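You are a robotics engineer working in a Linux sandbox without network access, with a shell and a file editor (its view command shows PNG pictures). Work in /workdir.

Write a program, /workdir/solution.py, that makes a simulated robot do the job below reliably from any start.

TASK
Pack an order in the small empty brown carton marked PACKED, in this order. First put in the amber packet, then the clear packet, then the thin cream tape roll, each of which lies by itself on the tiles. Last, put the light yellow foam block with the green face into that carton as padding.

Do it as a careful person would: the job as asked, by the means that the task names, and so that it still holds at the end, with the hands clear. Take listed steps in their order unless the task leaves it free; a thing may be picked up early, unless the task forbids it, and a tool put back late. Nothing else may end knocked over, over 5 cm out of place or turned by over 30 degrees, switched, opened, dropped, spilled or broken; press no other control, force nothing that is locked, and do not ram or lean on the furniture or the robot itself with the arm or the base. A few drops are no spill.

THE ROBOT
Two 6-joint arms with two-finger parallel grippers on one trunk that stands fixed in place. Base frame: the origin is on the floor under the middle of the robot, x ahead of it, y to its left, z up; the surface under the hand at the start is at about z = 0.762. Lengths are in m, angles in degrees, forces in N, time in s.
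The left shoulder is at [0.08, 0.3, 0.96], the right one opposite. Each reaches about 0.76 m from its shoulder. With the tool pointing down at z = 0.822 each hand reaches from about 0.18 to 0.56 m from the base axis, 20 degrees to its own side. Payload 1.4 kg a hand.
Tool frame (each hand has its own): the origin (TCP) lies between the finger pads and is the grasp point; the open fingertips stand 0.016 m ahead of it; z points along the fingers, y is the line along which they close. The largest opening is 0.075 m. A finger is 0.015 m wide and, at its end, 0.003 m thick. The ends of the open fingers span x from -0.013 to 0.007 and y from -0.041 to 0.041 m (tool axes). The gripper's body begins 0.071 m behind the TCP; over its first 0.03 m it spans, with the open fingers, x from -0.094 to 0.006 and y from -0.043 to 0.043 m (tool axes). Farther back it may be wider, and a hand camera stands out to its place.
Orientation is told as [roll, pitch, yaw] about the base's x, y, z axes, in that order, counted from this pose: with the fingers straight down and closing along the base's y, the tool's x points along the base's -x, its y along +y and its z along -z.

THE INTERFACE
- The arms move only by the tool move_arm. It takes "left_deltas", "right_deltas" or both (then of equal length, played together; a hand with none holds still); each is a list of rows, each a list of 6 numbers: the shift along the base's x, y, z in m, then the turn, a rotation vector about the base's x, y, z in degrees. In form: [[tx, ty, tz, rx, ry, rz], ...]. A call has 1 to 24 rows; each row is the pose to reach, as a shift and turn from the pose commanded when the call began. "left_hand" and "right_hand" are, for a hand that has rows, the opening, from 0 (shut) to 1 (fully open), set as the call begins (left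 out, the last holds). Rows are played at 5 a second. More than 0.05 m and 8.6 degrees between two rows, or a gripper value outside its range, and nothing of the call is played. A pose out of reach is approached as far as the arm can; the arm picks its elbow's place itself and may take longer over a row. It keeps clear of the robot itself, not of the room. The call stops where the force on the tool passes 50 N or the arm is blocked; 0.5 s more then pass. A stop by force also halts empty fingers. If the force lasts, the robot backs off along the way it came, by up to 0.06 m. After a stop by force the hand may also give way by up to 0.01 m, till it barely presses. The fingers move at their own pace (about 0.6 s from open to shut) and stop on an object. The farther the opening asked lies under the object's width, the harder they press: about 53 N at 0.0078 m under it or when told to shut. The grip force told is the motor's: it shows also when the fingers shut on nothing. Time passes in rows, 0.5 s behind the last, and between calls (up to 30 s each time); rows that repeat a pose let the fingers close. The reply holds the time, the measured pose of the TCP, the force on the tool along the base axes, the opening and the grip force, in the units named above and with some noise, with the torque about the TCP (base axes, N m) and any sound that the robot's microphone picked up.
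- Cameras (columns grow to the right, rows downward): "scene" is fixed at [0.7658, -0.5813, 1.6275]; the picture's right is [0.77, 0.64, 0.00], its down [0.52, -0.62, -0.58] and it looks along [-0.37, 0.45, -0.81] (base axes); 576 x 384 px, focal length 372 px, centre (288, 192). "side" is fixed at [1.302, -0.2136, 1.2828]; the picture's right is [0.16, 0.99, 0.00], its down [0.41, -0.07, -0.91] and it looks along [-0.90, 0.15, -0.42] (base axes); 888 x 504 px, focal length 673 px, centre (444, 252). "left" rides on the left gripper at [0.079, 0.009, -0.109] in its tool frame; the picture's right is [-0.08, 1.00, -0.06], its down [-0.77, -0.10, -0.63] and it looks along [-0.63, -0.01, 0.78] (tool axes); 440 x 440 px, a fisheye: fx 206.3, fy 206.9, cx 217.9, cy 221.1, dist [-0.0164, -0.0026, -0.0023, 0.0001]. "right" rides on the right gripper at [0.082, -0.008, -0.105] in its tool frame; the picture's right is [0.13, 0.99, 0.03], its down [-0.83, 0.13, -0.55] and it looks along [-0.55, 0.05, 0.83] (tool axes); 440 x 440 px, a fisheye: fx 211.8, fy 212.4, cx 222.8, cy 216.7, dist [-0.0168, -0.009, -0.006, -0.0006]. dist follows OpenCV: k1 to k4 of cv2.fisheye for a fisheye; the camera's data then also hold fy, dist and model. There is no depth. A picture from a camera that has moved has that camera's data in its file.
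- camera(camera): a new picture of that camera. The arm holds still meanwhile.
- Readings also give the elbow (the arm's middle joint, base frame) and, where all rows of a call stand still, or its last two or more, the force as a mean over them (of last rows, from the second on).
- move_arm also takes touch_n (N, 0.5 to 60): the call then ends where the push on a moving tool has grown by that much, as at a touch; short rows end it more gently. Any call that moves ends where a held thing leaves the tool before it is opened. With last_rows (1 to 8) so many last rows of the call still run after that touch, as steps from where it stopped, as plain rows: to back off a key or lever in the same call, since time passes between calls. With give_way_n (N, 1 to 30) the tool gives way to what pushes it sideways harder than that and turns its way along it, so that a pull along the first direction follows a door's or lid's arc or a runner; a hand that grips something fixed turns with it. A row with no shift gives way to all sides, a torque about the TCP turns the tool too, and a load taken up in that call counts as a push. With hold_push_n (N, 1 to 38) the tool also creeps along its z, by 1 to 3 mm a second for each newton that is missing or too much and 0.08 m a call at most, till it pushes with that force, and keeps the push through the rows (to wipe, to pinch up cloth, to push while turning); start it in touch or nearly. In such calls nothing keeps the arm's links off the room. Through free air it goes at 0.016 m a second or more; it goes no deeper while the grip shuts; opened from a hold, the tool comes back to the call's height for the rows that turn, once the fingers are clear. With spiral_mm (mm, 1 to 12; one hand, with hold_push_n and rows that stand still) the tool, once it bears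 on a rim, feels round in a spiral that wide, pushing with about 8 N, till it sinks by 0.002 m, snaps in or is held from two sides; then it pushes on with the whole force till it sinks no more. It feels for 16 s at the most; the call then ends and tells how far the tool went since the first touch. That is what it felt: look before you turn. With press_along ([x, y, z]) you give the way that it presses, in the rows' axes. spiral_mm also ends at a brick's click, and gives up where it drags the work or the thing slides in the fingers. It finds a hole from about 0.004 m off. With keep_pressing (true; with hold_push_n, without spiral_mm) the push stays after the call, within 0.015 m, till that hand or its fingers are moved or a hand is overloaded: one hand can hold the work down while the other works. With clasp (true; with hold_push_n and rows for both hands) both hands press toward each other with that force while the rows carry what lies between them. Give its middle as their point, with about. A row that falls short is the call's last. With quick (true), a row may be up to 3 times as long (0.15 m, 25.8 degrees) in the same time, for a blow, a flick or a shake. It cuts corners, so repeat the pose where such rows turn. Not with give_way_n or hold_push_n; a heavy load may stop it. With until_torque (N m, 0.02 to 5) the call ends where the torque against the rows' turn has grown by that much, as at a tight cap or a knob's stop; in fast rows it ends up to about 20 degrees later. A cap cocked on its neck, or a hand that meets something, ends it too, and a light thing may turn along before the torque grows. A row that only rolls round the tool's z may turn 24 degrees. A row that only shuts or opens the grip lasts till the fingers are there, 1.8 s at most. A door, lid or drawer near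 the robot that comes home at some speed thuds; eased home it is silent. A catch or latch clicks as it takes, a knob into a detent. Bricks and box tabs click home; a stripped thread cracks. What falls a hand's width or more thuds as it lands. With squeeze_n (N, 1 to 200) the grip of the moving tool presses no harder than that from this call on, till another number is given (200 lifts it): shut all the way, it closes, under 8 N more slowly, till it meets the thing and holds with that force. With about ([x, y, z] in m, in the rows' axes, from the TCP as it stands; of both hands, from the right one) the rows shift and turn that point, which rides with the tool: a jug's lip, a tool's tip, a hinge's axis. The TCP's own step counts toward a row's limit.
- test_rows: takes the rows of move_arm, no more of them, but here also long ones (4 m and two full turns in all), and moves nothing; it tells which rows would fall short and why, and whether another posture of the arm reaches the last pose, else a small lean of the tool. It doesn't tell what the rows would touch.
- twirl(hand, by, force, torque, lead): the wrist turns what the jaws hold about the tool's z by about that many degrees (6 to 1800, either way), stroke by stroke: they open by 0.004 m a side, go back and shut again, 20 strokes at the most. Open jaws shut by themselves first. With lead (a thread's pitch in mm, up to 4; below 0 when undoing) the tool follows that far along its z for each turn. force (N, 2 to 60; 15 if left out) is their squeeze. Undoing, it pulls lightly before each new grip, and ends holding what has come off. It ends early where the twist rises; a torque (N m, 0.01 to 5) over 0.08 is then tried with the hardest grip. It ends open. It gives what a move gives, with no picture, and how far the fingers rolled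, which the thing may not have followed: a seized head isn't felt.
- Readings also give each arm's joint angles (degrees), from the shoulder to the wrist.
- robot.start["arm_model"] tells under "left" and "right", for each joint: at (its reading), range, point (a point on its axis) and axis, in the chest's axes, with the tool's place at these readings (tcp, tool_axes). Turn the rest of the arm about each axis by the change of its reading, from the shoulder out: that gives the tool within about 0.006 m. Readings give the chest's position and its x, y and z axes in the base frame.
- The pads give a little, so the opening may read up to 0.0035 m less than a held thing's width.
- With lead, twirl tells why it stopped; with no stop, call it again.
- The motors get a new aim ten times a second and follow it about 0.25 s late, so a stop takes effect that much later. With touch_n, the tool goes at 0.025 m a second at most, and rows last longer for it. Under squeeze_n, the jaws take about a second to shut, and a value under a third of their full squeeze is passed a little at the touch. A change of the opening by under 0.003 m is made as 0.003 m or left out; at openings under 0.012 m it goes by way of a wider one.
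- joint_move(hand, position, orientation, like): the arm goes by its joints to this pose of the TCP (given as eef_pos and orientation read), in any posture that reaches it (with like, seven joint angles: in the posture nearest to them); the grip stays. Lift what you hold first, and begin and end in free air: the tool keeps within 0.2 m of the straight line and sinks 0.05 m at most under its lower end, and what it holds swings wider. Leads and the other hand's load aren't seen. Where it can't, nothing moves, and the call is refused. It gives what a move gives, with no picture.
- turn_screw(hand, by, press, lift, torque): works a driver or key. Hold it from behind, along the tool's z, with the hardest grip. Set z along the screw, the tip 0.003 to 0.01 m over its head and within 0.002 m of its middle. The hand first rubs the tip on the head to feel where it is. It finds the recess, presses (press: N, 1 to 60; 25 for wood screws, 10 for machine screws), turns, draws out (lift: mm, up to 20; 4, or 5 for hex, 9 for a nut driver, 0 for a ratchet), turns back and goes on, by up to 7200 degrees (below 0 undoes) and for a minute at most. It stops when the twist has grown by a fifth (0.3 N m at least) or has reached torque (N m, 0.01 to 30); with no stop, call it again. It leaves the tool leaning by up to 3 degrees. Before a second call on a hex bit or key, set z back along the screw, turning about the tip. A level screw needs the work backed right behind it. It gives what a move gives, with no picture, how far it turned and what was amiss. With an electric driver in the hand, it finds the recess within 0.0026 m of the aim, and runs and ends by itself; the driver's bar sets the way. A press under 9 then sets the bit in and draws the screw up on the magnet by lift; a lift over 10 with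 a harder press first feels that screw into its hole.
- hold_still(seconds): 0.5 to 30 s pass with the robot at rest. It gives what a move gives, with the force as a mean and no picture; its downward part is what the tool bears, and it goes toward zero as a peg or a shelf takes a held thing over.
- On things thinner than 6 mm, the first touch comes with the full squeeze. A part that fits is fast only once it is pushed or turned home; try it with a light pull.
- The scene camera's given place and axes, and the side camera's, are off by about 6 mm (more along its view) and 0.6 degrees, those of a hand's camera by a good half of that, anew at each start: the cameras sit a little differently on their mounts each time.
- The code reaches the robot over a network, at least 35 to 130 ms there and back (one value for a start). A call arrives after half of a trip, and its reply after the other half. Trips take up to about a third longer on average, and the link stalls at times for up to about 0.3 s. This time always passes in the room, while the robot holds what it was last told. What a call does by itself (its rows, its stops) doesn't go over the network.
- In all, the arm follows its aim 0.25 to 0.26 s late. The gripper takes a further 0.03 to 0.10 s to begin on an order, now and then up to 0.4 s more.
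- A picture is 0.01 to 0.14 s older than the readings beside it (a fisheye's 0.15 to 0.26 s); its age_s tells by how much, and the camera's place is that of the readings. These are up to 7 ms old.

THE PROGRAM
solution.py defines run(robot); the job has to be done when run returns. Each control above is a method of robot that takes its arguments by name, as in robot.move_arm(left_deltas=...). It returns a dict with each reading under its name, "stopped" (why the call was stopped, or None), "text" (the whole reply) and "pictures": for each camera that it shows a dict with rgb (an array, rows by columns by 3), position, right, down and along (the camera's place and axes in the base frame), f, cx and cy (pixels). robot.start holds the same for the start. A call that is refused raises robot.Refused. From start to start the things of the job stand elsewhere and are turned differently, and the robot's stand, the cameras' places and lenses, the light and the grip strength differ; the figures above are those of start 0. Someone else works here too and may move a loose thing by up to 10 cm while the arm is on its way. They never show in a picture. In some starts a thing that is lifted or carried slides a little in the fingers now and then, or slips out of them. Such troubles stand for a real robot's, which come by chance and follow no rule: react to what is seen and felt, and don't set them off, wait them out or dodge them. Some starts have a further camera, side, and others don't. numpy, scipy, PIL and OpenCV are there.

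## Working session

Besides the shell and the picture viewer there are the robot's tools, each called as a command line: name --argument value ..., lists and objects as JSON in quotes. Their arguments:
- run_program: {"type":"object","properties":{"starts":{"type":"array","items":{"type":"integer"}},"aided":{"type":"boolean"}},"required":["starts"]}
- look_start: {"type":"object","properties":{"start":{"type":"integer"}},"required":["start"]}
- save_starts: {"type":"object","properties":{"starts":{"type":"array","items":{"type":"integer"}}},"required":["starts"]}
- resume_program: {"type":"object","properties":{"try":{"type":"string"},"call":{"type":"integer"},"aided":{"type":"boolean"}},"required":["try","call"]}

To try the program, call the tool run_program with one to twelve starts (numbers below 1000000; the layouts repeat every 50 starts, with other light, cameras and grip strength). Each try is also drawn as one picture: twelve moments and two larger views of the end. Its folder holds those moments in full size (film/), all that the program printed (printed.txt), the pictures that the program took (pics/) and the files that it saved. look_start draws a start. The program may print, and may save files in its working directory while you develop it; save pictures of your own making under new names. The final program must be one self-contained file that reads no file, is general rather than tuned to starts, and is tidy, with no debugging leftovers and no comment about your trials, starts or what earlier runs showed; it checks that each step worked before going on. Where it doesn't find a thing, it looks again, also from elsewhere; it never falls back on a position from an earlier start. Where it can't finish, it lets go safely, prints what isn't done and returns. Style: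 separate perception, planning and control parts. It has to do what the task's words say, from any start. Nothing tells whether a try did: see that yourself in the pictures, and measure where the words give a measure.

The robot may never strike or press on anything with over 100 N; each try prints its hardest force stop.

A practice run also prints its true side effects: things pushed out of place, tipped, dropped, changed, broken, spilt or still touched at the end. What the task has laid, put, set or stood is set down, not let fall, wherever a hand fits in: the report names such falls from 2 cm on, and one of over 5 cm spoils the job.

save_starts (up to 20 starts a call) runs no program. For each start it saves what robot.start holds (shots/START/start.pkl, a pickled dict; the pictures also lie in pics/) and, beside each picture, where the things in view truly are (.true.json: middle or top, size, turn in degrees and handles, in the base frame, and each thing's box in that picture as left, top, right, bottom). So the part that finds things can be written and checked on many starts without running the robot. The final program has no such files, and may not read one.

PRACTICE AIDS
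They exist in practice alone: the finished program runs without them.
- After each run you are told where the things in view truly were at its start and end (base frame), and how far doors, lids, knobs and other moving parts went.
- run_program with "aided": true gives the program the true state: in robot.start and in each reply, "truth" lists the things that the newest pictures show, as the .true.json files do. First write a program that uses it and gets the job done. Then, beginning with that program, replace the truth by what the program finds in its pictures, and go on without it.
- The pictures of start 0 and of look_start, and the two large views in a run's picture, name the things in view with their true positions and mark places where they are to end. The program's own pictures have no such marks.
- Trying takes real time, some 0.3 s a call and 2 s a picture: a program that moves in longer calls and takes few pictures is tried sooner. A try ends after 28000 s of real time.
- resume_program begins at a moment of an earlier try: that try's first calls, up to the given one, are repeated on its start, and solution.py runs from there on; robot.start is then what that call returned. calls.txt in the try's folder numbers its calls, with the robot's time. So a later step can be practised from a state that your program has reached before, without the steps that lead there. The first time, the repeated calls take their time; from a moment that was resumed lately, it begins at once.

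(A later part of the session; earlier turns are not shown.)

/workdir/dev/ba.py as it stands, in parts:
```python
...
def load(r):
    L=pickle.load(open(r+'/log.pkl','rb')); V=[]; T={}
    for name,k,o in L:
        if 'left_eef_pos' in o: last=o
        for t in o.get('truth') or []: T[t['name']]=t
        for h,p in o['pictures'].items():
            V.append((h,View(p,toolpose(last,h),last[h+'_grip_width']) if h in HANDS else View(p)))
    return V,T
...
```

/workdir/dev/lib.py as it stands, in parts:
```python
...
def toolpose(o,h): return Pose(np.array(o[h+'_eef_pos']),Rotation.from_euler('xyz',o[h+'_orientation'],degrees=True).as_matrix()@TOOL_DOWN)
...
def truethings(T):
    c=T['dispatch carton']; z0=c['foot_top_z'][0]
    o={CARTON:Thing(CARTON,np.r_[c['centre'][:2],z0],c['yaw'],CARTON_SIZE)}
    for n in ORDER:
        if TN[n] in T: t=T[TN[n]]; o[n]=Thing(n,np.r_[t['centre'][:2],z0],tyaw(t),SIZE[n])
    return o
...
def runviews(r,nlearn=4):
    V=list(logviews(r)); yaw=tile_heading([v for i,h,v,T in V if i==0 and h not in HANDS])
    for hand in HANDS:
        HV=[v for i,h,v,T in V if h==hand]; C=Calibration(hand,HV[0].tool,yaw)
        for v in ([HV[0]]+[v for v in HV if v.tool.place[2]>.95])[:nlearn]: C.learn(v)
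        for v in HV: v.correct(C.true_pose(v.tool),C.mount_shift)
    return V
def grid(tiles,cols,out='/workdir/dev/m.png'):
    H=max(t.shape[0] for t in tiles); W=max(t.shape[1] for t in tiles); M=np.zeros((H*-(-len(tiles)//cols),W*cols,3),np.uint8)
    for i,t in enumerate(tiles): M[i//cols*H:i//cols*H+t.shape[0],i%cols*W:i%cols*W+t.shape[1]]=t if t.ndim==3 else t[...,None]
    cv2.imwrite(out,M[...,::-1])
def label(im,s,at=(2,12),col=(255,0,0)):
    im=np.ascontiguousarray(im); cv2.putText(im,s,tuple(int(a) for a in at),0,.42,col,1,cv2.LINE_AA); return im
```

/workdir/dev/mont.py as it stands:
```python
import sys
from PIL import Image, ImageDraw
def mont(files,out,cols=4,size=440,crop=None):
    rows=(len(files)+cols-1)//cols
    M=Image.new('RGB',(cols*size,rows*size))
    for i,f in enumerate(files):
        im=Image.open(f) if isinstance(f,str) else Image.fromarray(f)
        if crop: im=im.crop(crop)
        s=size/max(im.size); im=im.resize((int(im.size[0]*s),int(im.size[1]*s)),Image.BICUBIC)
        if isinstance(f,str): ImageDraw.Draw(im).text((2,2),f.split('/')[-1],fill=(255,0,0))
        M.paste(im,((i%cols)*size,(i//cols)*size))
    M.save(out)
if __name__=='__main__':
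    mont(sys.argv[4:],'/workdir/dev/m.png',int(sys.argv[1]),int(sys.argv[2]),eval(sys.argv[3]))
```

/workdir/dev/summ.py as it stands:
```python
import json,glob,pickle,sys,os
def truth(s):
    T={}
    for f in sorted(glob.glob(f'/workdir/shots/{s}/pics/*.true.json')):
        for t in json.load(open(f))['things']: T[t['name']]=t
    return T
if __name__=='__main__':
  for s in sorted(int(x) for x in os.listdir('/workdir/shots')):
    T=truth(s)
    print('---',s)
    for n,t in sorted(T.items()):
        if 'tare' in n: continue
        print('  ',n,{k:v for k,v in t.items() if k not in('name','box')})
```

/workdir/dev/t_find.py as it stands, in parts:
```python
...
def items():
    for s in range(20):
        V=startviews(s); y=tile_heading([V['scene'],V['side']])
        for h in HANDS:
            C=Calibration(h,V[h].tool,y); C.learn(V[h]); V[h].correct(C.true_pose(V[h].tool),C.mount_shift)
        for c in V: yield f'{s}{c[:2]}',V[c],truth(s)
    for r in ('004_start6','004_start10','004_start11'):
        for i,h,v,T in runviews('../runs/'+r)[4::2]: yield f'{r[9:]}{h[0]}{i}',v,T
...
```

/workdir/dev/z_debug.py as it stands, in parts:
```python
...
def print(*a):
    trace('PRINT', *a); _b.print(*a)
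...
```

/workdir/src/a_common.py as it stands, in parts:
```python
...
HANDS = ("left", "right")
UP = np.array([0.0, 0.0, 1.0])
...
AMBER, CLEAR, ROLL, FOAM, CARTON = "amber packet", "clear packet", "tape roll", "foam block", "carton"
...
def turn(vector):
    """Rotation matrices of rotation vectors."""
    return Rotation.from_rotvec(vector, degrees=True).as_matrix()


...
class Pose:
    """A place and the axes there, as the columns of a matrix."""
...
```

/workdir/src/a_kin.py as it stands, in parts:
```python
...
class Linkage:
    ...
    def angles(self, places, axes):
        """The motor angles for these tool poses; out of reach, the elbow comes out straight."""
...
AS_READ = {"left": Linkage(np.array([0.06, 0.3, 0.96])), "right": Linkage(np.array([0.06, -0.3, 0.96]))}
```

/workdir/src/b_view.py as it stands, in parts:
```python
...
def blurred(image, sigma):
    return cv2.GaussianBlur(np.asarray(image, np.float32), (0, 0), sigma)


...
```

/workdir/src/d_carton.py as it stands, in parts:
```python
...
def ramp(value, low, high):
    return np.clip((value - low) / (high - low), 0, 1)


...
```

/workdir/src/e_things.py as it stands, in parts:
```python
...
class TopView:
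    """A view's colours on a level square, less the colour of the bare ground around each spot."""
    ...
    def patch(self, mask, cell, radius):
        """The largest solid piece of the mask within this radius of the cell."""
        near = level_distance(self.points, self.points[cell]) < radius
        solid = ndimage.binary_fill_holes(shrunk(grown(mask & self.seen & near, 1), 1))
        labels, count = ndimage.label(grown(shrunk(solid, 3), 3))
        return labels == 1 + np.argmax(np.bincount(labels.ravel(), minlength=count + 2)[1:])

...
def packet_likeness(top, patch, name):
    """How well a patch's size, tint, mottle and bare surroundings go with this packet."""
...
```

```bash
cd /workdir && for s in 2 3; do echo "#### $s"; grep -v -e 'lower left' -e '\] snap' -e 'carton fit' runs/006_start$s/out.txt | cut -c1-260; done
```

```text
#### 2
[4 8] survey <carto 0.682 -0.068 0.758 y169 s0.81 err 10 8 y4> <foam  0.421 -0.113 0.761 y60 s0.61 err 12 20 y3> <tape  0.398 0.019 0.762 y0 s0.75 err 10 14 y0> <amber 0.529 0.259 0.762 y86 s1.00 err 11 11 y2> <clear 0.393 0.189 0.762 y106 s1.00 err 12 16 y-0>
[8 17] ===== amber packet
[11 25] look_at <amber 0.519 0.239 0.759 y82 s1.00 err 1 -9 y-2> <clear 0.385 0.175 0.759 y105 s0.92 err 4 2 y-1>
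[11 25] choose [(np.float64(6.9), True), (inf, False)]
[13 31] aim <amber 0.520 0.243 0.759 y86 s1.00 err 2 -5 y2> miss 7.7 skew 8.8 cost 0.2
[23 41] touch short -4.7 aside [-0.5 -0.3  4.1]
[26 48] gripped 0.007
[34 64] set_down cost 7.0 lean 49 gap 13
[41 73] placed short 1.7
[48 82] ===== clear packet
[50 86] look_at <tape  0.390 0.003 0.759 y0 s0.81 err 2 -2 y0> <clear 0.381 0.174 0.759 y104 s1.00 err -0 1 y-2>
[50 86] choose [(np.float64(7.0), False), (np.float64(3.6), True)]
[54 99] look_at <tape  0.387 0.005 0.759 y0 s0.56 err -1 -0 y0> <clear 0.382 0.177 0.759 y103 s1.00 err 1 4 y-3>
[56 102] aim <clear 0.384 0.178 0.759 y103 s1.00 err 3 5 y-3> miss 7.4 skew 1.0 cost 2.5
[60 106] touch short 26.0 aside [ -8.4  -2.2 -24. ]
[61 106] PRINT Trying again: the fingers met something over the clear packet.
[67 120] look_at <tape  0.389 0.003 0.759 y0 s0.81 err 1 -2 y0> <clear 0.381 0.173 0.759 y105 s1.00 err -0 0 y-1>
[67 120] choose [(np.float64(5.8), True), (np.float64(3.6), True)]
[71 134] look_at <tape  0.388 0.005 0.759 y0 s0.50 err -0 -0 y0> <clear 0.383 0.177 0.759 y105 s1.00 err 2 4 y-1>
[73 137] aim <clear 0.384 0.179 0.759 y104 s1.00 err 3 6 y-2> miss 5.1 skew 0.8 cost 2.6
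[78 142] touch short 18.6 aside [ -6.2  -0.1 -17. ]
[81 148] PRINT Trying again: the fingers missed the clear packet.
[87 162] look_at <tape  0.390 0.003 0.759 y0 s0.81 err 2 -2 y0> <clear 0.382 0.174 0.759 y104 s1.00 err 1 1 y-2>
[87 162] choose [(np.float64(5.8), True), (np.float64(3.6), True)]
[91 176] look_at <tape  0.387 0.004 0.759 y0 s0.50 err -1 -1 y0> <clear 0.383 0.175 0.759 y105 s1.00 err 2 2 y-1>
[93 179] aim <clear 0.384 0.178 0.759 y102 s1.00 err 3 5 y-4> miss 7.6 skew 1.9 cost 2.5
[97 183] touch short 24.2 aside [ -9.3  -1.2 -23.2]
[98 183] PRINT Trying again: the fingers met something over the clear packet.
[104 197] look_at <tape  0.390 0.003 0.759 y0 s0.81 err 2 -2 y0> <clear 0.382 0.173 0.759 y105 s1.00 err 1 0 y-1>
[104 197] choose [(np.float64(5.8), True), (np.float64(3.5), True)]
[108 210] look_at <tape  0.387 0.004 0.759 y0 s0.47 err -1 -1 y0> <clear 0.382 0.176 0.759 y105 s1.00 err 1 3 y-1>
[110 213] aim <clear 0.384 0.177 0.759 y102 s1.00 err 3 4 y-4> miss 6.2 skew 12.3 cost 2.5
[112 215] aim <clear 0.385 0.178 0.759 y104 s1.00 err 4 5 y-2> miss 1.4 skew 2.4 cost 2.4
[122 226] touch short 0.1 aside [ 0.   0.1 -0.4]
[125 232] gripped 0.0053
[131 243] set_down cost 1.6 lean 32 gap 26
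[137 251] placed short -9.6
[144 259] ===== tape roll
[146 262] look_at <tape  0.389 0.006 0.759 y0 s1.00 err 1 1 y0> <foam  0.415 -0.130 0.750 y58 s1.00 err 6 3 y1>
[146 262] choose [(np.float64(7.0), False), (np.float64(4.7), True)]
[148 271] aim <tape  0.388 0.009 0.759 y0 s0.81 err 0 4 y0> miss 75.2 skew 1.7 cost 0.1
[150 274] aim <tape  0.390 0.007 0.759 y0 s0.86 err 2 2 y0> miss 1.7 skew 0.7 cost 0.1
[162 286] touch short -3.6 aside [-0.5  0.4  3. ]
[165 290] gripped 0.0086
[172 304] set_down cost 4.8 lean 32 gap 26
[178 312] placed short -9.8
[185 321] ===== foam block
[187 324] look_at <foam  0.413 -0.131 0.750 y56 s1.00 err 4 2 y-1>
[187 324] choose [(np.float64(8.3), True), (np.float64(4.6), True)]
[189 332] aim <foam  0.415 -0.127 0.749 y57 s1.00 err 6 6 y0> miss 3.9 skew 8.3 cost 1.4
[200 343] touch short 4.0 aside [-1.8  0.  -4.7]
[203 346] gripped 0.0546
[210 358] set_down cost 4.4 lean 32 gap 29
[215 365] placed short -11.2
[223 377] cpu 43
#### 3
[4 7] survey <carto 0.566 -0.168 0.756 y84 s0.99 err 9 5 y-1> <foam  0.344 -0.369 0.758 y80 s0.79 err 9 5 y-7> <tape  0.340 -0.089 0.762 y0 s1.00 err 15 3 y0> <amber 0.508 0.109 0.762 y74 s1.00 err 17 2 y3> <clear 0.363 0.088 0.762 y98 s1.00 err 22 4 y-2>
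[8 15] ===== amber packet
[11 24] look_at <tape  0.326 -0.098 0.757 y0 s0.39 err 1 -6 y0> <amber 0.492 0.099 0.757 y71 s1.00 err 1 -8 y0> <clear 0.346 0.084 0.757 y98 s0.92 err 5 -0 y-2>
[11 24] choose [(np.float64(5.3), True), (np.float64(3.2), True)]
[15 37] look_at <amber 0.490 0.110 0.757 y72 s1.00 err -1 3 y1> <clear 0.340 0.088 0.757 y99 s1.00 err -1 4 y-1>
[17 40] aim <amber 0.489 0.110 0.757 y72 s1.00 err -2 3 y1> miss 9.2 skew 1.7 cost 2.5
[22 45] touch short 21.5 aside [-10.5   0.5 -19. ]
[25 51] PRINT Trying again: the fingers missed the amber packet.
[31 65] look_at <tape  0.327 -0.098 0.757 y0 s0.50 err 2 -6 y0> <amber 0.494 0.095 0.757 y69 s1.00 err -0 -10 y-2> <clear 0.345 0.083 0.757 y99 s1.00 err 4 -1 y-1>
[31 65] choose [(np.float64(5.3), True), (np.float64(3.2), True)]
[35 79] look_at <amber 0.488 0.108 0.757 y72 s1.00 err -6 3 y1> <clear 0.340 0.087 0.757 y100 s1.00 err -1 3 y0>
[37 82] aim <amber 0.489 0.108 0.757 y73 s1.00 err -5 3 y2> miss 10.4 skew 3.5 cost 2.6
[42 87] touch short 22.7 aside [-11.8   0.4 -20.1]
[43 87] PRINT Trying again: the fingers met something over the amber packet.
[49 100] look_at <tape  0.327 -0.098 0.757 y0 s0.50 err 2 -6 y0> <amber 0.495 0.094 0.757 y72 s1.00 err 1 -11 y1> <clear 0.345 0.083 0.757 y99 s1.00 err 4 -1 y-1>
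[49 100] choose [(np.float64(5.4), True), (np.float64(3.2), True)]
[53 115] look_at <amber 0.489 0.108 0.757 y72 s1.00 err -5 3 y1> <clear 0.341 0.087 0.757 y100 s1.00 err -0 3 y0>
[55 118] aim <amber 0.489 0.107 0.757 y73 s1.00 err -5 2 y2> miss 12.9 skew 0.7 cost 2.5
[57 119] aim <amber 0.487 0.110 0.757 y74 s1.00 err -7 5 y2> miss 8.5 skew 0.8 cost 2.5
[67 129] touch short 2.0 aside [-2.   0.1 -1.6]
[70 136] gripped 0.0046
[77 151] set_down cost 0.7 lean 33 gap 24
[84 159] placed short 0.3
[91 168] ===== clear packet
[94 175] look_at <tape  0.328 -0.101 0.757 y0 s0.58 err 3 -9 y0> <clear 0.343 0.081 0.757 y99 s1.00 err 2 -3 y-1>
[94 175] choose [(np.float64(2.9), True), (np.float64(0.1), True)]
[98 188] look_at <tape  0.323 -0.091 0.757 y0 s0.61 err -2 1 y0> <clear 0.341 0.086 0.757 y98 s1.00 err 0 2 y-2>
[100 192] aim <clear 0.338 0.087 0.757 y99 s1.00 err -3 3 y-1> miss 10.2 skew 0.8 cost 0.0
[109 200] touch short 2.7 aside [-0.6 -0.7 -3.1]
[112 207] gripped 0.0049
[118 221] set_down cost 0.1 lean 0 gap 32
[125 230] placed short 4.5
[132 239] ===== tape roll
[134 242] look_at <tape  0.325 -0.089 0.757 y0 s1.00 err -0 3 y0>
[134 242] choose [(np.float64(5.2), True), (np.float64(0.9), True)]
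[136 254] aim <tape  0.321 -0.089 0.757 y0 s0.83 err -4 3 y0> miss 81.9 skew 1.1 cost 0.0
[138 256] aim <tape  0.322 -0.089 0.757 y0 s0.86 err -3 3 y0> miss 78.7 skew 0.8 cost 0.0
[140 259] aim <tape  0.323 -0.091 0.757 y0 s0.86 err -2 1 y0> miss 78.8 skew 0.2 cost 0.0
[142 261] aim <tape  0.322 -0.089 0.757 y0 s0.81 err -3 3 y0> miss 4.0 skew 0.2 cost 0.0
[151 270] touch short -1.1 aside [-0.3  0.2  0.3]
[154 273] gripped 0.0101
[161 288] set_down cost 1.1 lean 0 gap 35
[168 296] placed short -2.3
[175 304] ===== foam block
[177 308] look_at <foam  0.339 -0.377 0.750 y87 s1.00 err 4 -3 y0>
[177 308] choose [(inf, False), (np.float64(1.6), True)]
[179 319] aim <foam  0.336 -0.382 0.750 y87 s1.00 err 1 -8 y0> miss 5.4 skew 1.1 cost 0.0
[190 330] touch short 5.6 aside [ 0.1 -0.3 -6.3]
[193 332] gripped 0.0563
[198 343] set_down cost 1.6 lean 0 gap 35
[207 355] placed short -7.8
[215 367] cpu 53
```

View /workdir/start0/pics/000_scene.png

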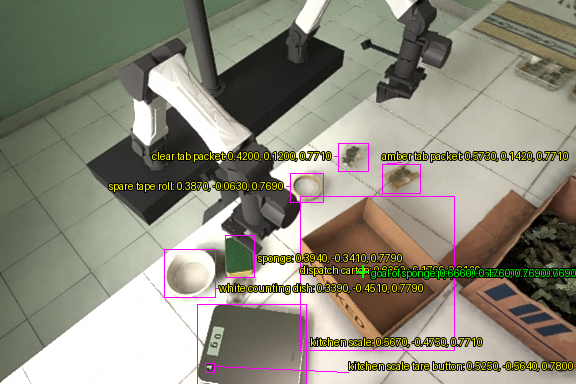

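```bash
cd /workdir && cat > dev/t_low.py <<'EOF'
import sys,pickle,numpy as np
np.set_printoptions(precision=1,suppress=True,linewidth=220)
r=sys.argv[1]; a,b=int(sys.argv[2]),int(sys.argv[3])
L=pickle.load(open(r+'/log.pkl','rb'))
last=None
for i,(n,k,o) in enumerate(L):
    if n!='move_arm': continue
    h='left' if 'left_deltas' in k else 'right'
    if a<=i<=b:
        d=np.array(k[h+'_deltas'])
        p=np.array(o[h+'_eef_pos']); p0=np.array(last[h+'_eef_pos'])
        print(i,'%.1f'%o['t'],h[0],[s for s in k['stack'] if s[0]!='_'][-1],len(d),'cmd',d[-1,:3]*1000,'got',(p-p0)*1000,'z%.1f'%(p[2]*1000),'F',np.array(o[h+'_ft_force']),'w%.1f'%(o[h+'_grip_width']*1000),np.array(o[h+'_joint angles'])[[1,3,4]],o['stopped'] or '')
    last=o
EOF
python3 dev/t_low.py runs/006_start2 55 61; python3 dev/t_low.py runs/006_start2 72 81;  python3 dev/t_low.py runs/006_start2 111 140; python3 dev/t_low.py runs/006_start3 16 25; python3 dev/t_low.py runs/006_start3 37 43
```

```text
55 102.1 r move 8 cmd [  35.9   54.2 -119.5] got [  37.6   57.9 -116.4] z846.8 F [-5.8 -7.7 -0.7] w75.0 [65.2 35.8 55. ] 
57 104.1 r move 5 cmd [  2.7  -7.5 -34.1] got [  2.6  -9.  -36.9] z809.9 F [1.  1.5 0.2] w75.0 [65.7 42.7 49.2] 
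59 105.3 r move 2 cmd [ 0.1  0.8 -6. ] got [ 1.3  1.3 -0.3] z809.6 F [-1.5 -2.4  1.2] w75.0 [65.9 42.7 48.8] 
60 106.2 r move 1 cmd [0.  0.  5.6] got [-0.6 -1.2 -0.5] z809.1 F [-6.3 -7.1 -1.3] w75.0 [65.8 42.8 49. ] 
72 136.8 r move 8 cmd [  36.5   49.4 -122.5] got [  39.    51.7 -124.1] z842.1 F [-4.4 -4.4  0.8] w75.0 [65.9 35.3 55.5] 
74 138.6 r move 4 cmd [  2.2  -5.1 -29.4] got [  0.5  -6.1 -36. ] z806.1 F [ 7.2 11.4 -0.9] w75.0 [66.6 41.8 49.7] 
76 140.0 r move 2 cmd [ 0.8  0.5 -6. ] got [ 1.2  0.4 -3.1] z803.0 F [ 6.9 10.2 -1.2] w75.0 [66.7 42.5 48.6] 
77 141.0 r move 2 cmd [ 0.  0. -6.] got [ 0.8  2.  -0.7] z802.3 F [0.6 3.9 1.3] w75.0 [66.8 42.6 47.9] 
78 141.9 r move 1 cmd [0. 0. 8.] got [-1.4 -2.3 -0.7] z801.6 F [-2.5 -2.9 -1. ] w75.0 [66.7 42.7 48.5] 
80 147.2 r move 1 cmd [0. 0. 0.] got [-0.7 -0.4  1. ] z802.6 F [ 5.5  7.9 -0.7] w0.0 [66.3 43.5 48.2] 
81 148.3 r move 2 cmd [0. 0. 0.] got [ 0.7 -0.7 -0.4] z802.2 F [-0.2  0.3 -1.1] w0.0 [66.3 43.5 48.2] 
111 215.2 r move 4 cmd [ 3.5  4.5 -2.6] got [ 2.9  5.3 -5.7] z838.8 F [2.1 3.2 0.7] w75.0 [64.9 38.9 52.9] 
113 217.0 r move 4 cmd [  1.    0.1 -28. ] got [  1.4   1.2 -19.7] z819.1 F [0.2 0.  1.7] w75.0 [65.3 43.  48.3] 
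115 218.2 r move 2 cmd [-0.2 -0.6 -6. ] got [-0.4 -0.5 -7.3] z811.8 F [1.2 0.5 1.4] w75.0 [65.6 44.  47.2] 
116 219.3 r move 2 cmd [-0.  -0.4 -6. ] got [ 0.  -0.1 -4.7] z807.1 F [-0.3 -0.3  2. ] w75.0 [65.7 44.9 46.1] 
117 220.3 r move 2 cmd [-0.1 -0.4 -6. ] got [ 0.1 -1.2 -7.4] z799.7 F [1.3 1.4 1.8] w75.0 [65.9 46.1 44.8] 
118 221.4 r move 2 cmd [-0.1  0.2 -6. ] got [ 0.2  0.4 -5.7] z794.0 F [-3.6 -3.1  0.6] w75.0 [66.5 46.4 44. ] 
119 222.4 r move 2 cmd [-0.3 -0.1 -6. ] got [ 0.   0.2 -6.1] z787.9 F [-1.  -0.3  1. ] w75.0 [66.8 47.1 43. ] 
120 223.5 r move 2 cmd [-0.3 -0.2 -6. ] got [-0.5 -0.8 -5.9] z782.0 F [-0.8  0.2  1.7] w75.0 [67. 48. 42.] 
121 224.6 r move 2 cmd [-0.1  0.2 -6. ] got [-0.7  0.6  0. ] z782.0 F [4.4 4.9 3.8] w74.9 [67.1 47.9 41.9] 
122 225.5 r move 1 cmd [0. 0. 6.] got [ 0.5 -0.5  0.3] z782.3 F [-0.6  0.4  2.6] w74.9 [67.  47.9 42. ] 
124 231.3 r move 1 cmd [0. 0. 0.] got [0.1 2.1 1.1] z783.4 F [-6.4 -8.6  1.4] w5.4 [67.  48.  41.4] 
125 232.3 r move 2 cmd [0. 0. 0.] got [-0.3  0.3  0.2] z783.6 F [-2.5 -3.2  2.2] w5.3 [66.9 48.  41.4] 
126 234.0 r move 5 cmd [ 0.8 -1.4 38.1] got [-1.  -4.8 26. ] z809.6 F [0.2 0.7 0.1] w5.2 [66.9 41.6 50. ] 
128 239.7 r move 22 cmd [ 198.5 -201.1  113.8] got [ 198.  -201.6  113.8] z923.4 F [-7.7 -4.8 -2.1] w5.2 [59.8 31.  58.1] 
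129 241.1 r move 4 cmd [ 23.9 -32.2 -12.6] got [ 22.4 -31.4 -25.3] z898.1 F [7.9 3.9 0.4] w5.2 [58.6 39.3 51.3] 
131 243.2 r move 4 cmd [ 0.6  8.2 20.2] got [ 4.3  5.2 28. ] z926.1 F [3.9 1.9 1. ] w5.2 [57.6 36.  52.7] 
132 244.2 r move 2 cmd [-3.7  3.  -7.8] got [-3.9  3.7  0.1] z926.2 F [ 0.6 -0.5  1.4] w5.0 [57.7 35.6 53.5] 
133 246.9 r move 10 cmd [  28.6   -1.2 -101.5] got [ 24.5   1.4 -98.3] z827.9 F [-6.1 -2.9  1.3] w3.8 [68.4 37.  42.3] 
134 247.9 r move 2 cmd [ 3.2 -1.3 -5.3] got [ 4.4 -1.1 -6.6] z821.3 F [-5.1 -1.5 -0.2] w3.8 [70.2 35.  42.4] 
135 249.0 r move 2 cmd [ 2.1 -0.7 -5.6] got [ 4.3 -0.3 -5.4] z815.9 F [-8.1 -2.3 -0.4] w3.7 [72.1 32.4 42.7] 
136 250.0 r move 2 cmd [ 1.  -0.6 -6. ] got [-0.1 -0.4 -3.2] z812.7 F [-4.3  0.   1.7] w3.7 [72.1 33.1 42.1] 
137 251.2 r move 2 cmd [ 1.8  0.  -5.7] got [ 1.6 -1.2 -7.6] z805.1 F [-1.7  0.5 -0.1] w3.7 [73.1 32.9 41.3] 
139 252.4 r move 1 cmd [0. 0. 0.] got [2.5 1.6 1.3] z806.4 F [1.3 1.7 0.1] w44.5 [73.4 32.3 40.9] 
140 255.2 r move 11 cmd [-37.   -0.7 111.9] got [-36.9  -4.7 100.5] z906.9 F [-2.4 -2.4 -0.7] w44.5 [59.8 35.3 53.8] 
16 39.8 r move 9 cmd [  57.    51.4 -123.7] got [  58.8   53.8 -118. ] z843.2 F [0.2 1.5 2. ] w74.9 [61.2 45.9 42.6] 
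18 41.9 r move 5 cmd [ -5.    7.7 -36.7] got [ -2.4   5.4 -38.8] z804.4 F [ 0.2 -0.3  1.8] w74.9 [64.6 48.2 37.6] 
19 42.8 r move 2 cmd [-2.6  2.3  2.1] got [-2.9  0.9 -5. ] z799.4 F [ 3.8  3.  -1.3] w74.9 [64.6 49.2 36.7] 
21 43.9 r move 2 cmd [ 0.2  0.7 -6. ] got [ 0.4  2.2 -0.4] z799.0 F [4.1 2.9 1.4] w74.9 [64.7 49.4 36. ] 
22 44.6 r move 1 cmd [0.  0.  5.6] got [-0.8 -1.   0.2] z799.2 F [-3.4 -3.5 -0.9] w74.9 [64.6 49.4 36.4] 
24 49.9 r move 1 cmd [0. 0. 0.] got [-1.2  0.6 -1.2] z798.0 F [0.9 0.4 0.7] w0.0 [64.6 49.5 36.2] 
25 50.9 r move 2 cmd [0. 0. 0.] got [0.  0.  0.1] z798.1 F [ 0.6  1.2 -0.5] w0.0 [64.6 49.5 36.2] 
38 83.9 r move 5 cmd [ -6.7   8.  -37.3] got [ -4.3   5.1 -40. ] z804.2 F [5.3 4.7 0.2] w74.9 [64.1 49.1 37.2] 
39 84.9 r move 2 cmd [-2.4  2.9  2.7] got [-3.4  2.3 -3.8] z800.4 F [3.7 2.4 1. ] w74.9 [64.1 49.9 36.4] 
41 85.9 r move 2 cmd [ 0.5  0.3 -6. ] got [1.3 1.3 0.2] z800.6 F [0.8 0.  1.2] w74.9 [64.2 49.9 35.9] 
42 86.7 r move 1 cmd [0.  0.  6.2] got [-0.6 -0.4  0.6] z801.2 F [ 0.7 -0.2 -1.1] w74.9 [64.1 49.9 36.2] 
```

```bash
cd /workdir && cat dev/t_lag.py; cat > dev/t_cmd.py <<'EOF'
import sys; sys.path.insert(0,'/workdir/dev')
from lib import *
r=sys.argv[1]; a,b=int(sys.argv[2]),int(sys.argv[3])
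L=pickle.load(open(r+'/log.pkl','rb'))
cmd={h:toolpose(L[0][2],h) for h in HANDS}
for i,(n,k,o) in enumerate(L):
    if n!='move_arm': continue
    h='left' if 'left_deltas' in k else 'right'
    d=np.array(k[h+'_deltas'])[-1]
    old=cmd[h]
    cmd[h]=Pose(cmd[h].place+d[:3],turn(d[3:])@cmd[h].axes)
    m=toolpose(o,h); A=AS_READ[h]
    if a<=i<=b:
        print(i,h[0],[s for s in k['stack'] if s[0]!='_'][-1][:6],'err',(m.place-cmd[h].place)*1000,'dq',A.angles(cmd[h].place,cmd[h].axes)[:4]-A.angles(old.place,old.axes)[:4],'qerr',np.round(A.angles(m.place,m.axes)-A.angles(cmd[h].place,cmd[h].axes),2).tolist(),'F',np.array(o[h+'_ft_force']))
EOF
python3 dev/t_cmd.py runs/006_start2 50 62;python3 dev/t_cmd.py runs/006_start2 105 140
```

```text
from lib import *
L=pickle.load(open(sys.argv[1]+'/log.pkl','rb')); ref={}
for name,k,o in L[1:]:
    if 'left_eef_pos' in o: last=o
    for h,p in o['pictures'].items():
        v=View(p,toolpose(last,h)); az=-45. if h=='left' else 45.
        F=Pose(np.r_[(ARM_FOOT[h]+.42*heading(az))[:2],.757],turn_about(2,az))
        g=np.stack([*np.meshgrid(np.arange(-.15,.15,.001),np.arange(-.25,.25,.001)),np.zeros((500,300))],-1); px=v.pixels(F.to_base(g))
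        im=blurred(sample(v.colour.mean(-1),px),3); im=np.clip(im-blurred(im,12),-.05,.05); m=shrunk(sample(v.usable&(v.colour.mean(-1)>v.white.mean()-.6),px)>.5,1).astype(np.uint8)
        ref.setdefault(h,im)
        best=max((cv2.findTransformECC(ref[h],im,np.array([[1,0,0],[0,1,d]],np.float32),cv2.MOTION_TRANSLATION,(3,100,1e-5),m,5) for d in (-15,0,15)),key=lambda r:r[0])
        print(h,last[h+'_joint angles'],p['age_s'],'shift radial/lateral mm',best[1][:,2],'%.2f'%best[0])
51 l move err [-1.   0.2 -2.3] dq [ 49.1   4.1 -17.5  19.4] qerr [-0.11, -0.61, 1.15, -0.94, 0.35, -0.16] F [-1.9 -1.1 -1.9]
52 r move err [-1.3  1.1  2.6] dq [ 64.9  35.9 -40.4  -0.5] qerr [0.18, -0.53, 0.34, -0.25, -0.03, -0.36] F [-1.6 -1.7 -0.3]
53 r move err [-2.2 -1.4  3.1] dq [ 18.8  11.3 -12.2  -0.2] qerr [0.12, -0.9, 0.9, -0.13, -0.08, -0.24] F [-5.  -6.  -2.6]
55 r move err [-0.5  2.3  6.2] dq [ -0.5  19.9  -9.6 -10.2] qerr [0.22, -1.0, 0.77, -0.66, -0.22, -0.28] F [-5.8 -7.7 -0.7]
57 r move err [-0.6  0.8  3.3] dq [-0.7 -0.4  8.3 -7.2] qerr [0.21, -0.16, -0.42, 0.48, -0.43, -0.14] F [1.  1.5 0.2]
59 r move err [0.7 1.3 9. ] dq [ 0.   0.6  0.3 -0.8] qerr [0.11, -0.53, -0.93, 1.01, -0.34, -0.05] F [-1.5 -2.4  1.2]
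60 r move err [0.1 0.1 2.9] dq [ 0.  -0.3 -0.8  1. ] qerr [0.09, -0.36, 0.08, 0.11, -0.32, -0.05] F [-6.3 -7.1 -1.3]
62 l move err [-1.2 -0.1 -2.3] dq [0. 0. 0. 0.] qerr [-0.02, -0.59, 1.12, -0.84, 0.16, -0.15] F [-2.2 -1.9 -2.1]
105 l move err [-0.7 -0.8 -1.2] dq [ 48.2   3.4 -17.7  18.8] qerr [-0.21, -0.34, 0.6, -0.34, 0.26, 0.15] F [-0.7 -0.6 -0.3]
106 r move err [-0.1 -2.8  2.5] dq [ 65.6  37.  -40.6  -0.9] qerr [-0.3, -0.72, 0.62, -0.14, 0.05, -0.19] F [-7.3 -5.7 -4.1]
107 r move err [0.6 1.3 4.4] dq [ 19.7  13.1 -15.    0.8] qerr [0.05, -0.23, -0.46, 0.0, -0.12, -0.23] F [ 0.3 -0.6  0.9]
109 r move err [ 1.4 -0.3  4.9] dq [ -0.9  17.4  -4.7 -11.6] qerr [-0.07, -0.61, 0.18, 0.0, -0.24, -0.0] F [-5.6 -6.7 -0.7]
111 r move err [0.9 0.5 1.8] dq [-3.  -0.5  2.6 -2.9] qerr [0.09, 0.3, -1.04, 0.64, -0.48, -0.22] F [2.1 3.2 0.7]
113 r move err [ 1.3  1.7 10.2] dq [-0.3  1.5  3.4 -4.3] qerr [0.07, -1.0, -0.15, 0.25, -0.28, -0.27] F [0.2 0.  1.7]
115 r move err [1.1 1.7 8.9] dq [-0.   0.1  1.3 -1.3] qerr [0.08, -0.71, -0.48, 0.48, -0.26, -0.28] F [1.2 0.5 1.4]
116 r move err [ 1.1  2.  10.2] dq [-0.   0.2  1.  -1.2] qerr [0.1, -0.73, -0.74, 0.75, -0.27, -0.3] F [-0.3 -0.3  2. ]
117 r move err [1.2 1.1 8.8] dq [-0.   0.3  0.9 -1.1] qerr [0.04, -0.75, -0.42, 0.58, -0.29, -0.27] F [1.3 1.4 1.8]
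118 r move err [1.6 1.3 9.1] dq [ 0.   0.4  0.5 -1. ] qerr [0.01, -0.84, -0.29, 0.44, -0.23, -0.21] F [-3.6 -3.1  0.6]
119 r move err [1.9 1.6 9. ] dq [ 0.   0.4  0.7 -1. ] qerr [-0.01, -0.6, -0.75, 0.75, -0.16, -0.15] F [-1.  -0.3  1. ]
120 r move err [1.7 1.  9.1] dq [ 0.   0.3  0.7 -1.1] qerr [-0.02, -0.71, -0.58, 0.82, -0.2, -0.18] F [-0.8  0.2  1.7]
121 r move err [ 1.1  1.4 15.1] dq [ 0.   0.5  0.3 -0.9] qerr [0.07, -1.32, -0.75, 1.52, -0.26, -0.2] F [4.4 4.9 3.8]
122 r move err [1.6 0.9 9.4] dq [ 0.  -0.5 -0.4  0.9] qerr [-0.02, -0.78, -0.52, 0.82, -0.2, -0.18] F [-0.6  0.4  2.6]
124 r move err [ 1.7  3.  10.5] dq [0. 0. 0. 0.] qerr [-0.08, -0.97, -0.16, 0.09, 0.44, -0.07] F [-6.4 -8.6  1.4]
125 r move err [ 1.4  3.3 10.7] dq [0. 0. 0. 0.] qerr [-0.03, -0.97, -0.2, 0.11, 0.42, -0.11] F [-2.5 -3.2  2.2]
126 r move err [-0.4 -0.  -1.5] dq [ 0.1 -1.2 -6.8  8.9] qerr [-0.09, 0.08, 0.22, -0.24, 0.41, -0.04] F [0.2 0.7 0.1]
128 r move err [-0.8 -0.5 -1.5] dq [-24.5  -7.1 -10.4   7.6] qerr [-0.08, 0.21, -0.2, 0.32, 0.36, 0.47] F [-7.7 -4.8 -2.1]
129 r move err [ -2.3   0.2 -14.2] dq [-3.1 -3.1  9.7 -7.9] qerr [0.04, 2.07, -1.43, 1.21, 0.36, 0.52] F [7.9 3.9 0.4]
131 r move err [ 1.3 -2.8 -6.5] dq [ 0.7  0.2 -4.4  2.6] qerr [-0.36, 0.87, -0.45, 0.16, 0.32, 0.44] F [3.9 1.9 1. ]
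132 r move err [ 1.1 -2.1  1.4] dq [ 0.4  1.  -0.7  0.9] qerr [-0.28, -0.16, 0.06, -0.09, 0.25, 0.26] F [ 0.6 -0.5  1.4]
133 r move err [-3.   0.6  4.6] dq [ -1.4  11.9  -0.1 -11.2] qerr [0.18, -1.34, 1.56, -0.12, -0.15, -0.32] F [-6.1 -2.9  1.3]
134 r move err [-1.7  0.7  3.3] dq [-0.3  1.5 -1.7  0.2] qerr [0.18, -0.84, 0.92, -0.03, -0.26, -0.36] F [-5.1 -1.5 -0.2]
135 r move err [0.4 1.1 3.5] dq [-0.2  1.1 -1.  -0.2] qerr [0.15, -0.14, -0.43, 0.36, -0.34, -0.39] F [-8.1 -2.3 -0.4]
136 r move err [-0.7  1.3  6.3] dq [-0.1  0.5  0.3 -0.8] qerr [0.18, -0.67, -0.02, 0.54, -0.23, -0.37] F [-4.3  0.   1.7]
137 r move err [-0.9  0.1  4.5] dq [-0.1  1.2 -1.2 -0.1] qerr [0.09, -0.96, 0.98, -0.11, -0.26, -0.31] F [-1.7  0.5 -0.1]
139 r move err [1.6 1.7 5.8] dq [0. 0. 0. 0.] qerr [0.12, -0.9, 0.87, -0.83, -0.16, -0.03] F [1.3 1.7 0.1]
140 r move err [ 1.7 -2.3 -5.7] dq [  1.5 -15.1   3.7  12.4] qerr [-0.33, 0.7, -0.18, -0.2, 0.25, 0.33] F [-2.4 -2.4 -0.7]
```

```bash
cd /workdir && cat dev/t_find.py && cat > dev/t_show.py <<'EOF'
import sys; sys.path.insert(0,'/workdir/dev')
from lib import *
r=sys.argv[1]; ids=[int(a) for a in sys.argv[2].split(',')]; cols=int(sys.argv[3]) if len(sys.argv)>3 else 4
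L=pickle.load(open(r+'/log.pkl','rb'))
tiles=[]
for i in ids:
    for c,p in L[i][2]['pictures'].items(): tiles.append(label(p['rgb'].copy(),f"{i} {c} {L[i][1].get('tag','')}"))
grid(tiles,cols)
EOF
python3 dev/t_show.py runs/006_start0 11,52,107,112,172,44,49,61 4; python3 - <<'EOF'
import pickle
L=pickle.load(open('/workdir/runs/006_start0/log.pkl','rb'))
print([(n,list(o['pictures'])) for n,k,o in L[:6]])
EOF
```

```text
from lib import *
def items():
    for s in range(20):
        V=startviews(s); y=tile_heading([V['scene'],V['side']])
        for h in HANDS:
            C=Calibration(h,V[h].tool,y); C.learn(V[h]); V[h].correct(C.true_pose(V[h].tool),C.mount_shift)
        for c in V: yield f'{s}{c[:2]}',V[c],truth(s)
    for r in ('004_start6','004_start10','004_start11'):
        for i,h,v,T in runviews('../runs/'+r)[4::2]: yield f'{r[9:]}{h[0]}{i}',v,T
R=[]
for name,v,T in items():
    W=truethings(T); mid=np.array([.5,-.05,W[CARTON].place[2]]); t0=time.time()
    C=fit_block([(v,brownness(v))],W[CARTON],.02,.003); hid=[C]
    F=[f for f in find_foams(v,mid,.45,hid)]; hid+=[f for f in F if f.score>.4]
    Ro=find_rolls(v,mid,.45,hid); hid+=Ro
    for t in F+Ro+find_packets(v,mid,.45,hid):
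        w=W[t.name]; R.append(dict(view=name,name=t.name,e=level_distance(t.place,w.place)*1000,dy=abs(wrap(t.yaw-w.yaw,180)),p=t.place[:2].round(2).tolist(),**t.dbg))
print(time.time()-t0)
for n in ORDER:
    G=[r for r in R if r['name']==n and r['e']<45]; B=[r for r in R if r['name']==n and r['e']>=45]
    print('==',n,len(G),len(B))
    for k in G[0]:
        if k not in('view','name','p'): print('   ',k,' '.join('%.3f'%x for x in np.percentile([g[k] for g in G],(0,5,25,50,75,95,100))))
    for b in B[:28]: print('  FALSE',b['view'],b['p'],' '.join('%s %.3f'%(k,x) for k,x in b.items() if k not in('view','name','p','dy','e')))
[('start', ['scene', 'right', 'left', 'side']), ('move_arm', []), ('move_arm', []), ('camera', ['scene']), ('camera', ['side']), ('camera', ['left'])]
```

View /workdir/dev/m.png

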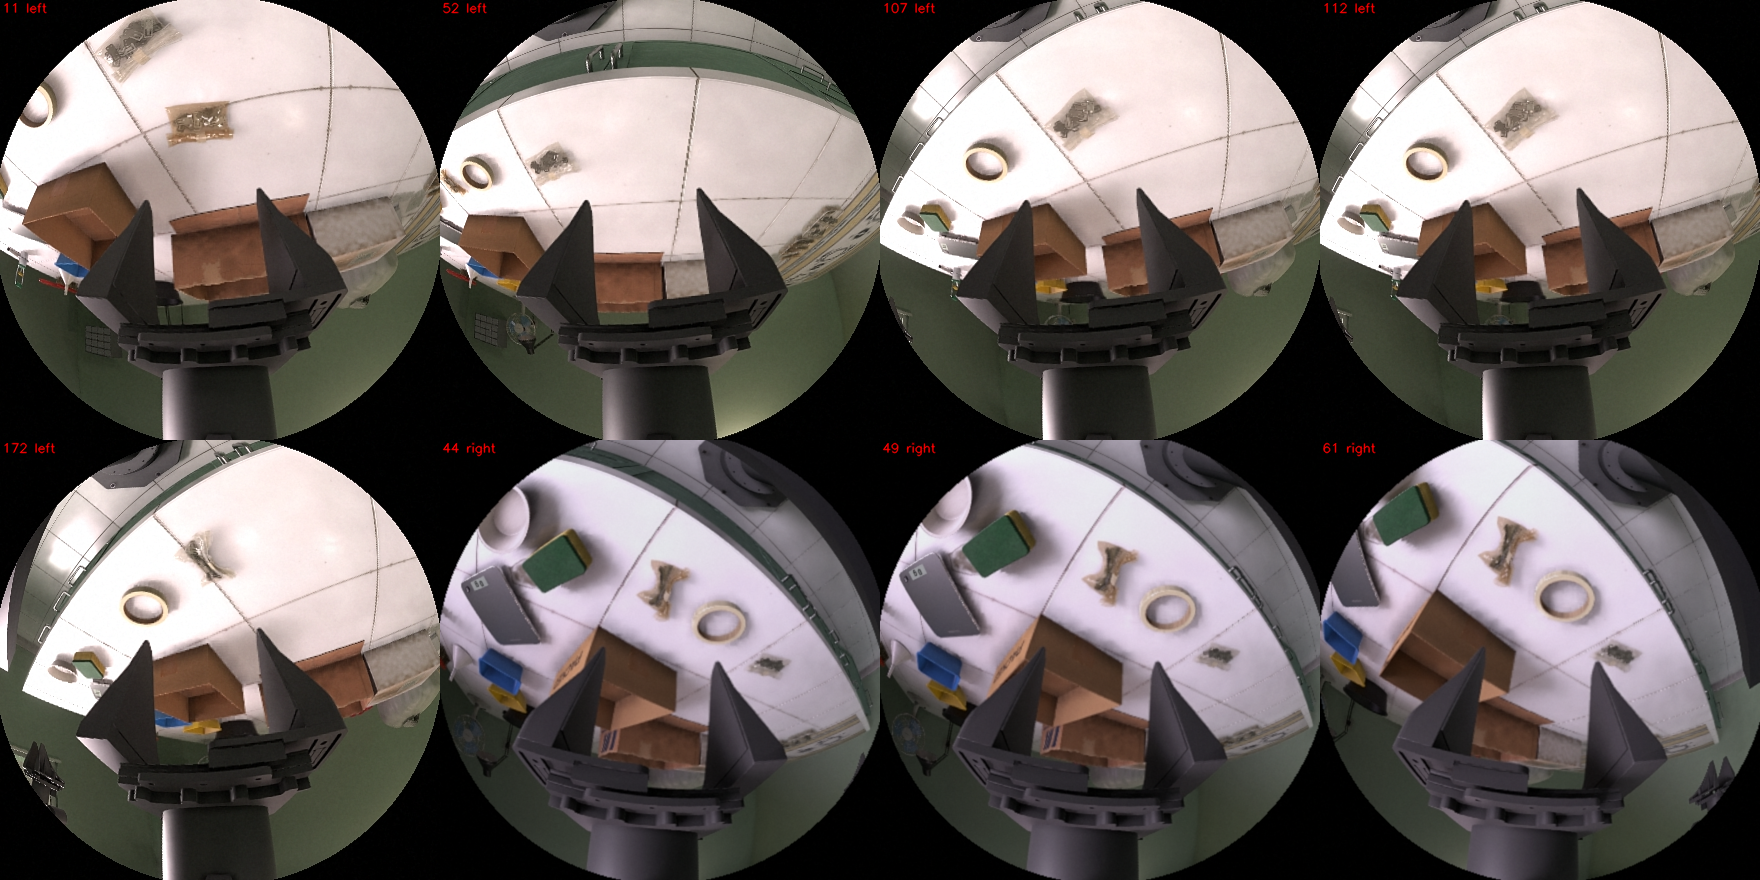

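save_starts --starts '[50,51,52,53,54,55,56,57,58,59,60,61,62,63,64,65,66,67,68,69]'

```text
shots/50: start.pkl, pics/000_scene.true.json, pics/000_right.true.json, pics/000_left.true.json, pics/000_side.true.json
shots/51: start.pkl, pics/000_scene.true.json, pics/000_right.true.json, pics/000_left.true.json, pics/000_side.true.json
shots/52: start.pkl, pics/000_scene.true.json, pics/000_right.true.json, pics/000_left.true.json, pics/000_side.true.json
shots/53: start.pkl, pics/000_scene.true.json, pics/000_right.true.json, pics/000_left.true.json, pics/000_side.true.json
shots/54: start.pkl, pics/000_scene.true.json, pics/000_right.true.json, pics/000_left.true.json, pics/000_side.true.json
shots/55: start.pkl, pics/000_scene.true.json, pics/000_right.true.json, pics/000_left.true.json, pics/000_side.true.json
shots/56: start.pkl, pics/000_scene.true.json, pics/000_right.true.json, pics/000_left.true.json, pics/000_side.true.json
shots/57: start.pkl, pics/000_scene.true.json, pics/000_right.true.json, pics/000_left.true.json, pics/000_side.true.json
shots/58: start.pkl, pics/000_scene.true.json, pics/000_right.true.json, pics/000_left.true.json, pics/000_side.true.json
shots/59: start.pkl, pics/000_scene.true.json, pics/000_right.true.json, pics/000_left.true.json, pics/000_side.true.json
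shots/60: start.pkl, pics/000_scene.true.json, pics/000_right.true.json, pics/000_left.true.json, pics/000_side.true.json
shots/61: start.pkl, pics/000_scene.true.json, pics/000_right.true.json, pics/000_left.true.json, pics/000_side.true.json
shots/62: start.pkl, pics/000_scene.true.json, pics/000_right.true.json, pics/000_left.true.json, pics/000_side.true.json
shots/63: start.pkl, pics/000_scene.true.json, pics/000_right.true.json, pics/000_left.true.json, pics/000_side.true.json
shots/64: start.pkl, pics/000_scene.true.json, pics/000_right.true.json, pics/000_left.true.json, pics/000_side.true.json
shots/65: start.pkl, pics/000_scene.true.json, pics/000_right.true.json, pics/000_left.true.json, pics/000_side.true.json
shots/66: start.pkl, pics/000_scene.true.json, pics/000_right.true.json, pics/000_left.true.json, pics/000_side.true.json
shots/67: start.pkl, pics/000_scene.true.json, pics/000_right.true.json, pics/000_left.true.json, pics/000_side.true.json
shots/68: start.pkl, pics/000_scene.true.json, pics/000_right.true.json, pics/000_left.true.json, pics/000_side.true.json
shots/69: start.pkl, pics/000_scene.true.json, pics/000_right.true.json, pics/000_left.true.json, pics/000_side.true.json
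```

```bash
cd /workdir/dev && cat summ.py && cat > t_why.py <<'EOF'
from lib import *
for i,h,v,T in runviews('../runs/006_start0'):
    if i not in (52,107,112,172,44,49,61): continue
    W=truethings(T); name=CLEAR if h=='left' else AMBER
    top=TopView(v,W[name].place+.008*UP,.2,[W[CARTON]])
    low,high=(0.11,.22) if name==AMBER else (.015,.06)
    tinted=ramp(blurred(top.yellow,1.2),low,high); patch=top.patch(tinted>.4,(100,100),.062)
    packet_likeness.dbg={}
    print(i,h,'%.2f'%packet_likeness(top,patch,name),{k:round(float(x),3) for k,x in packet_likeness.dbg.items()},patch.sum())
EOF
python3 t_why.py
```

```text
import json,glob,pickle,sys,os
def truth(s):
    T={}
    for f in sorted(glob.glob(f'/workdir/shots/{s}/pics/*.true.json')):
        for t in json.load(open(f))['things']: T[t['name']]=t
    return T
if __name__=='__main__':
  for s in sorted(int(x) for x in os.listdir('/workdir/shots')):
    T=truth(s)
    print('---',s)
    for n,t in sorted(T.items()):
        if 'tare' in n: continue
        print('  ',n,{k:v for k,v in t.items() if k not in('name','box')})
44 right 0.00 {} 256
49 right 0.00 {} 239
52 left 0.05 {'L': 0.104, 'W': 0.07, 'y': 0.089, 'h': -0.738, 'mot': 0.068, 'd': -0.419, 'bare': 0.983, 'A': 61.12} 1528
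61 right 0.00 {} 208
107 left 0.00 {'L': 0.1, 'W': 0.07, 'y': 0.094, 'h': -0.76, 'mot': 0.052, 'd': -0.424, 'bare': 0.989, 'A': 58.92} 1473
112 left 0.32 {'L': 0.1, 'W': 0.07, 'y': 0.096, 'h': -0.67, 'mot': 0.054, 'd': -0.424, 'bare': 0.989, 'A': 58.84} 1471
172 left 0.01 {'L': 0.095, 'W': 0.059, 'y': 0.098, 'h': -0.748, 'mot': 0.115, 'd': -0.424, 'bare': 0.995, 'A': 35.6} 890
```

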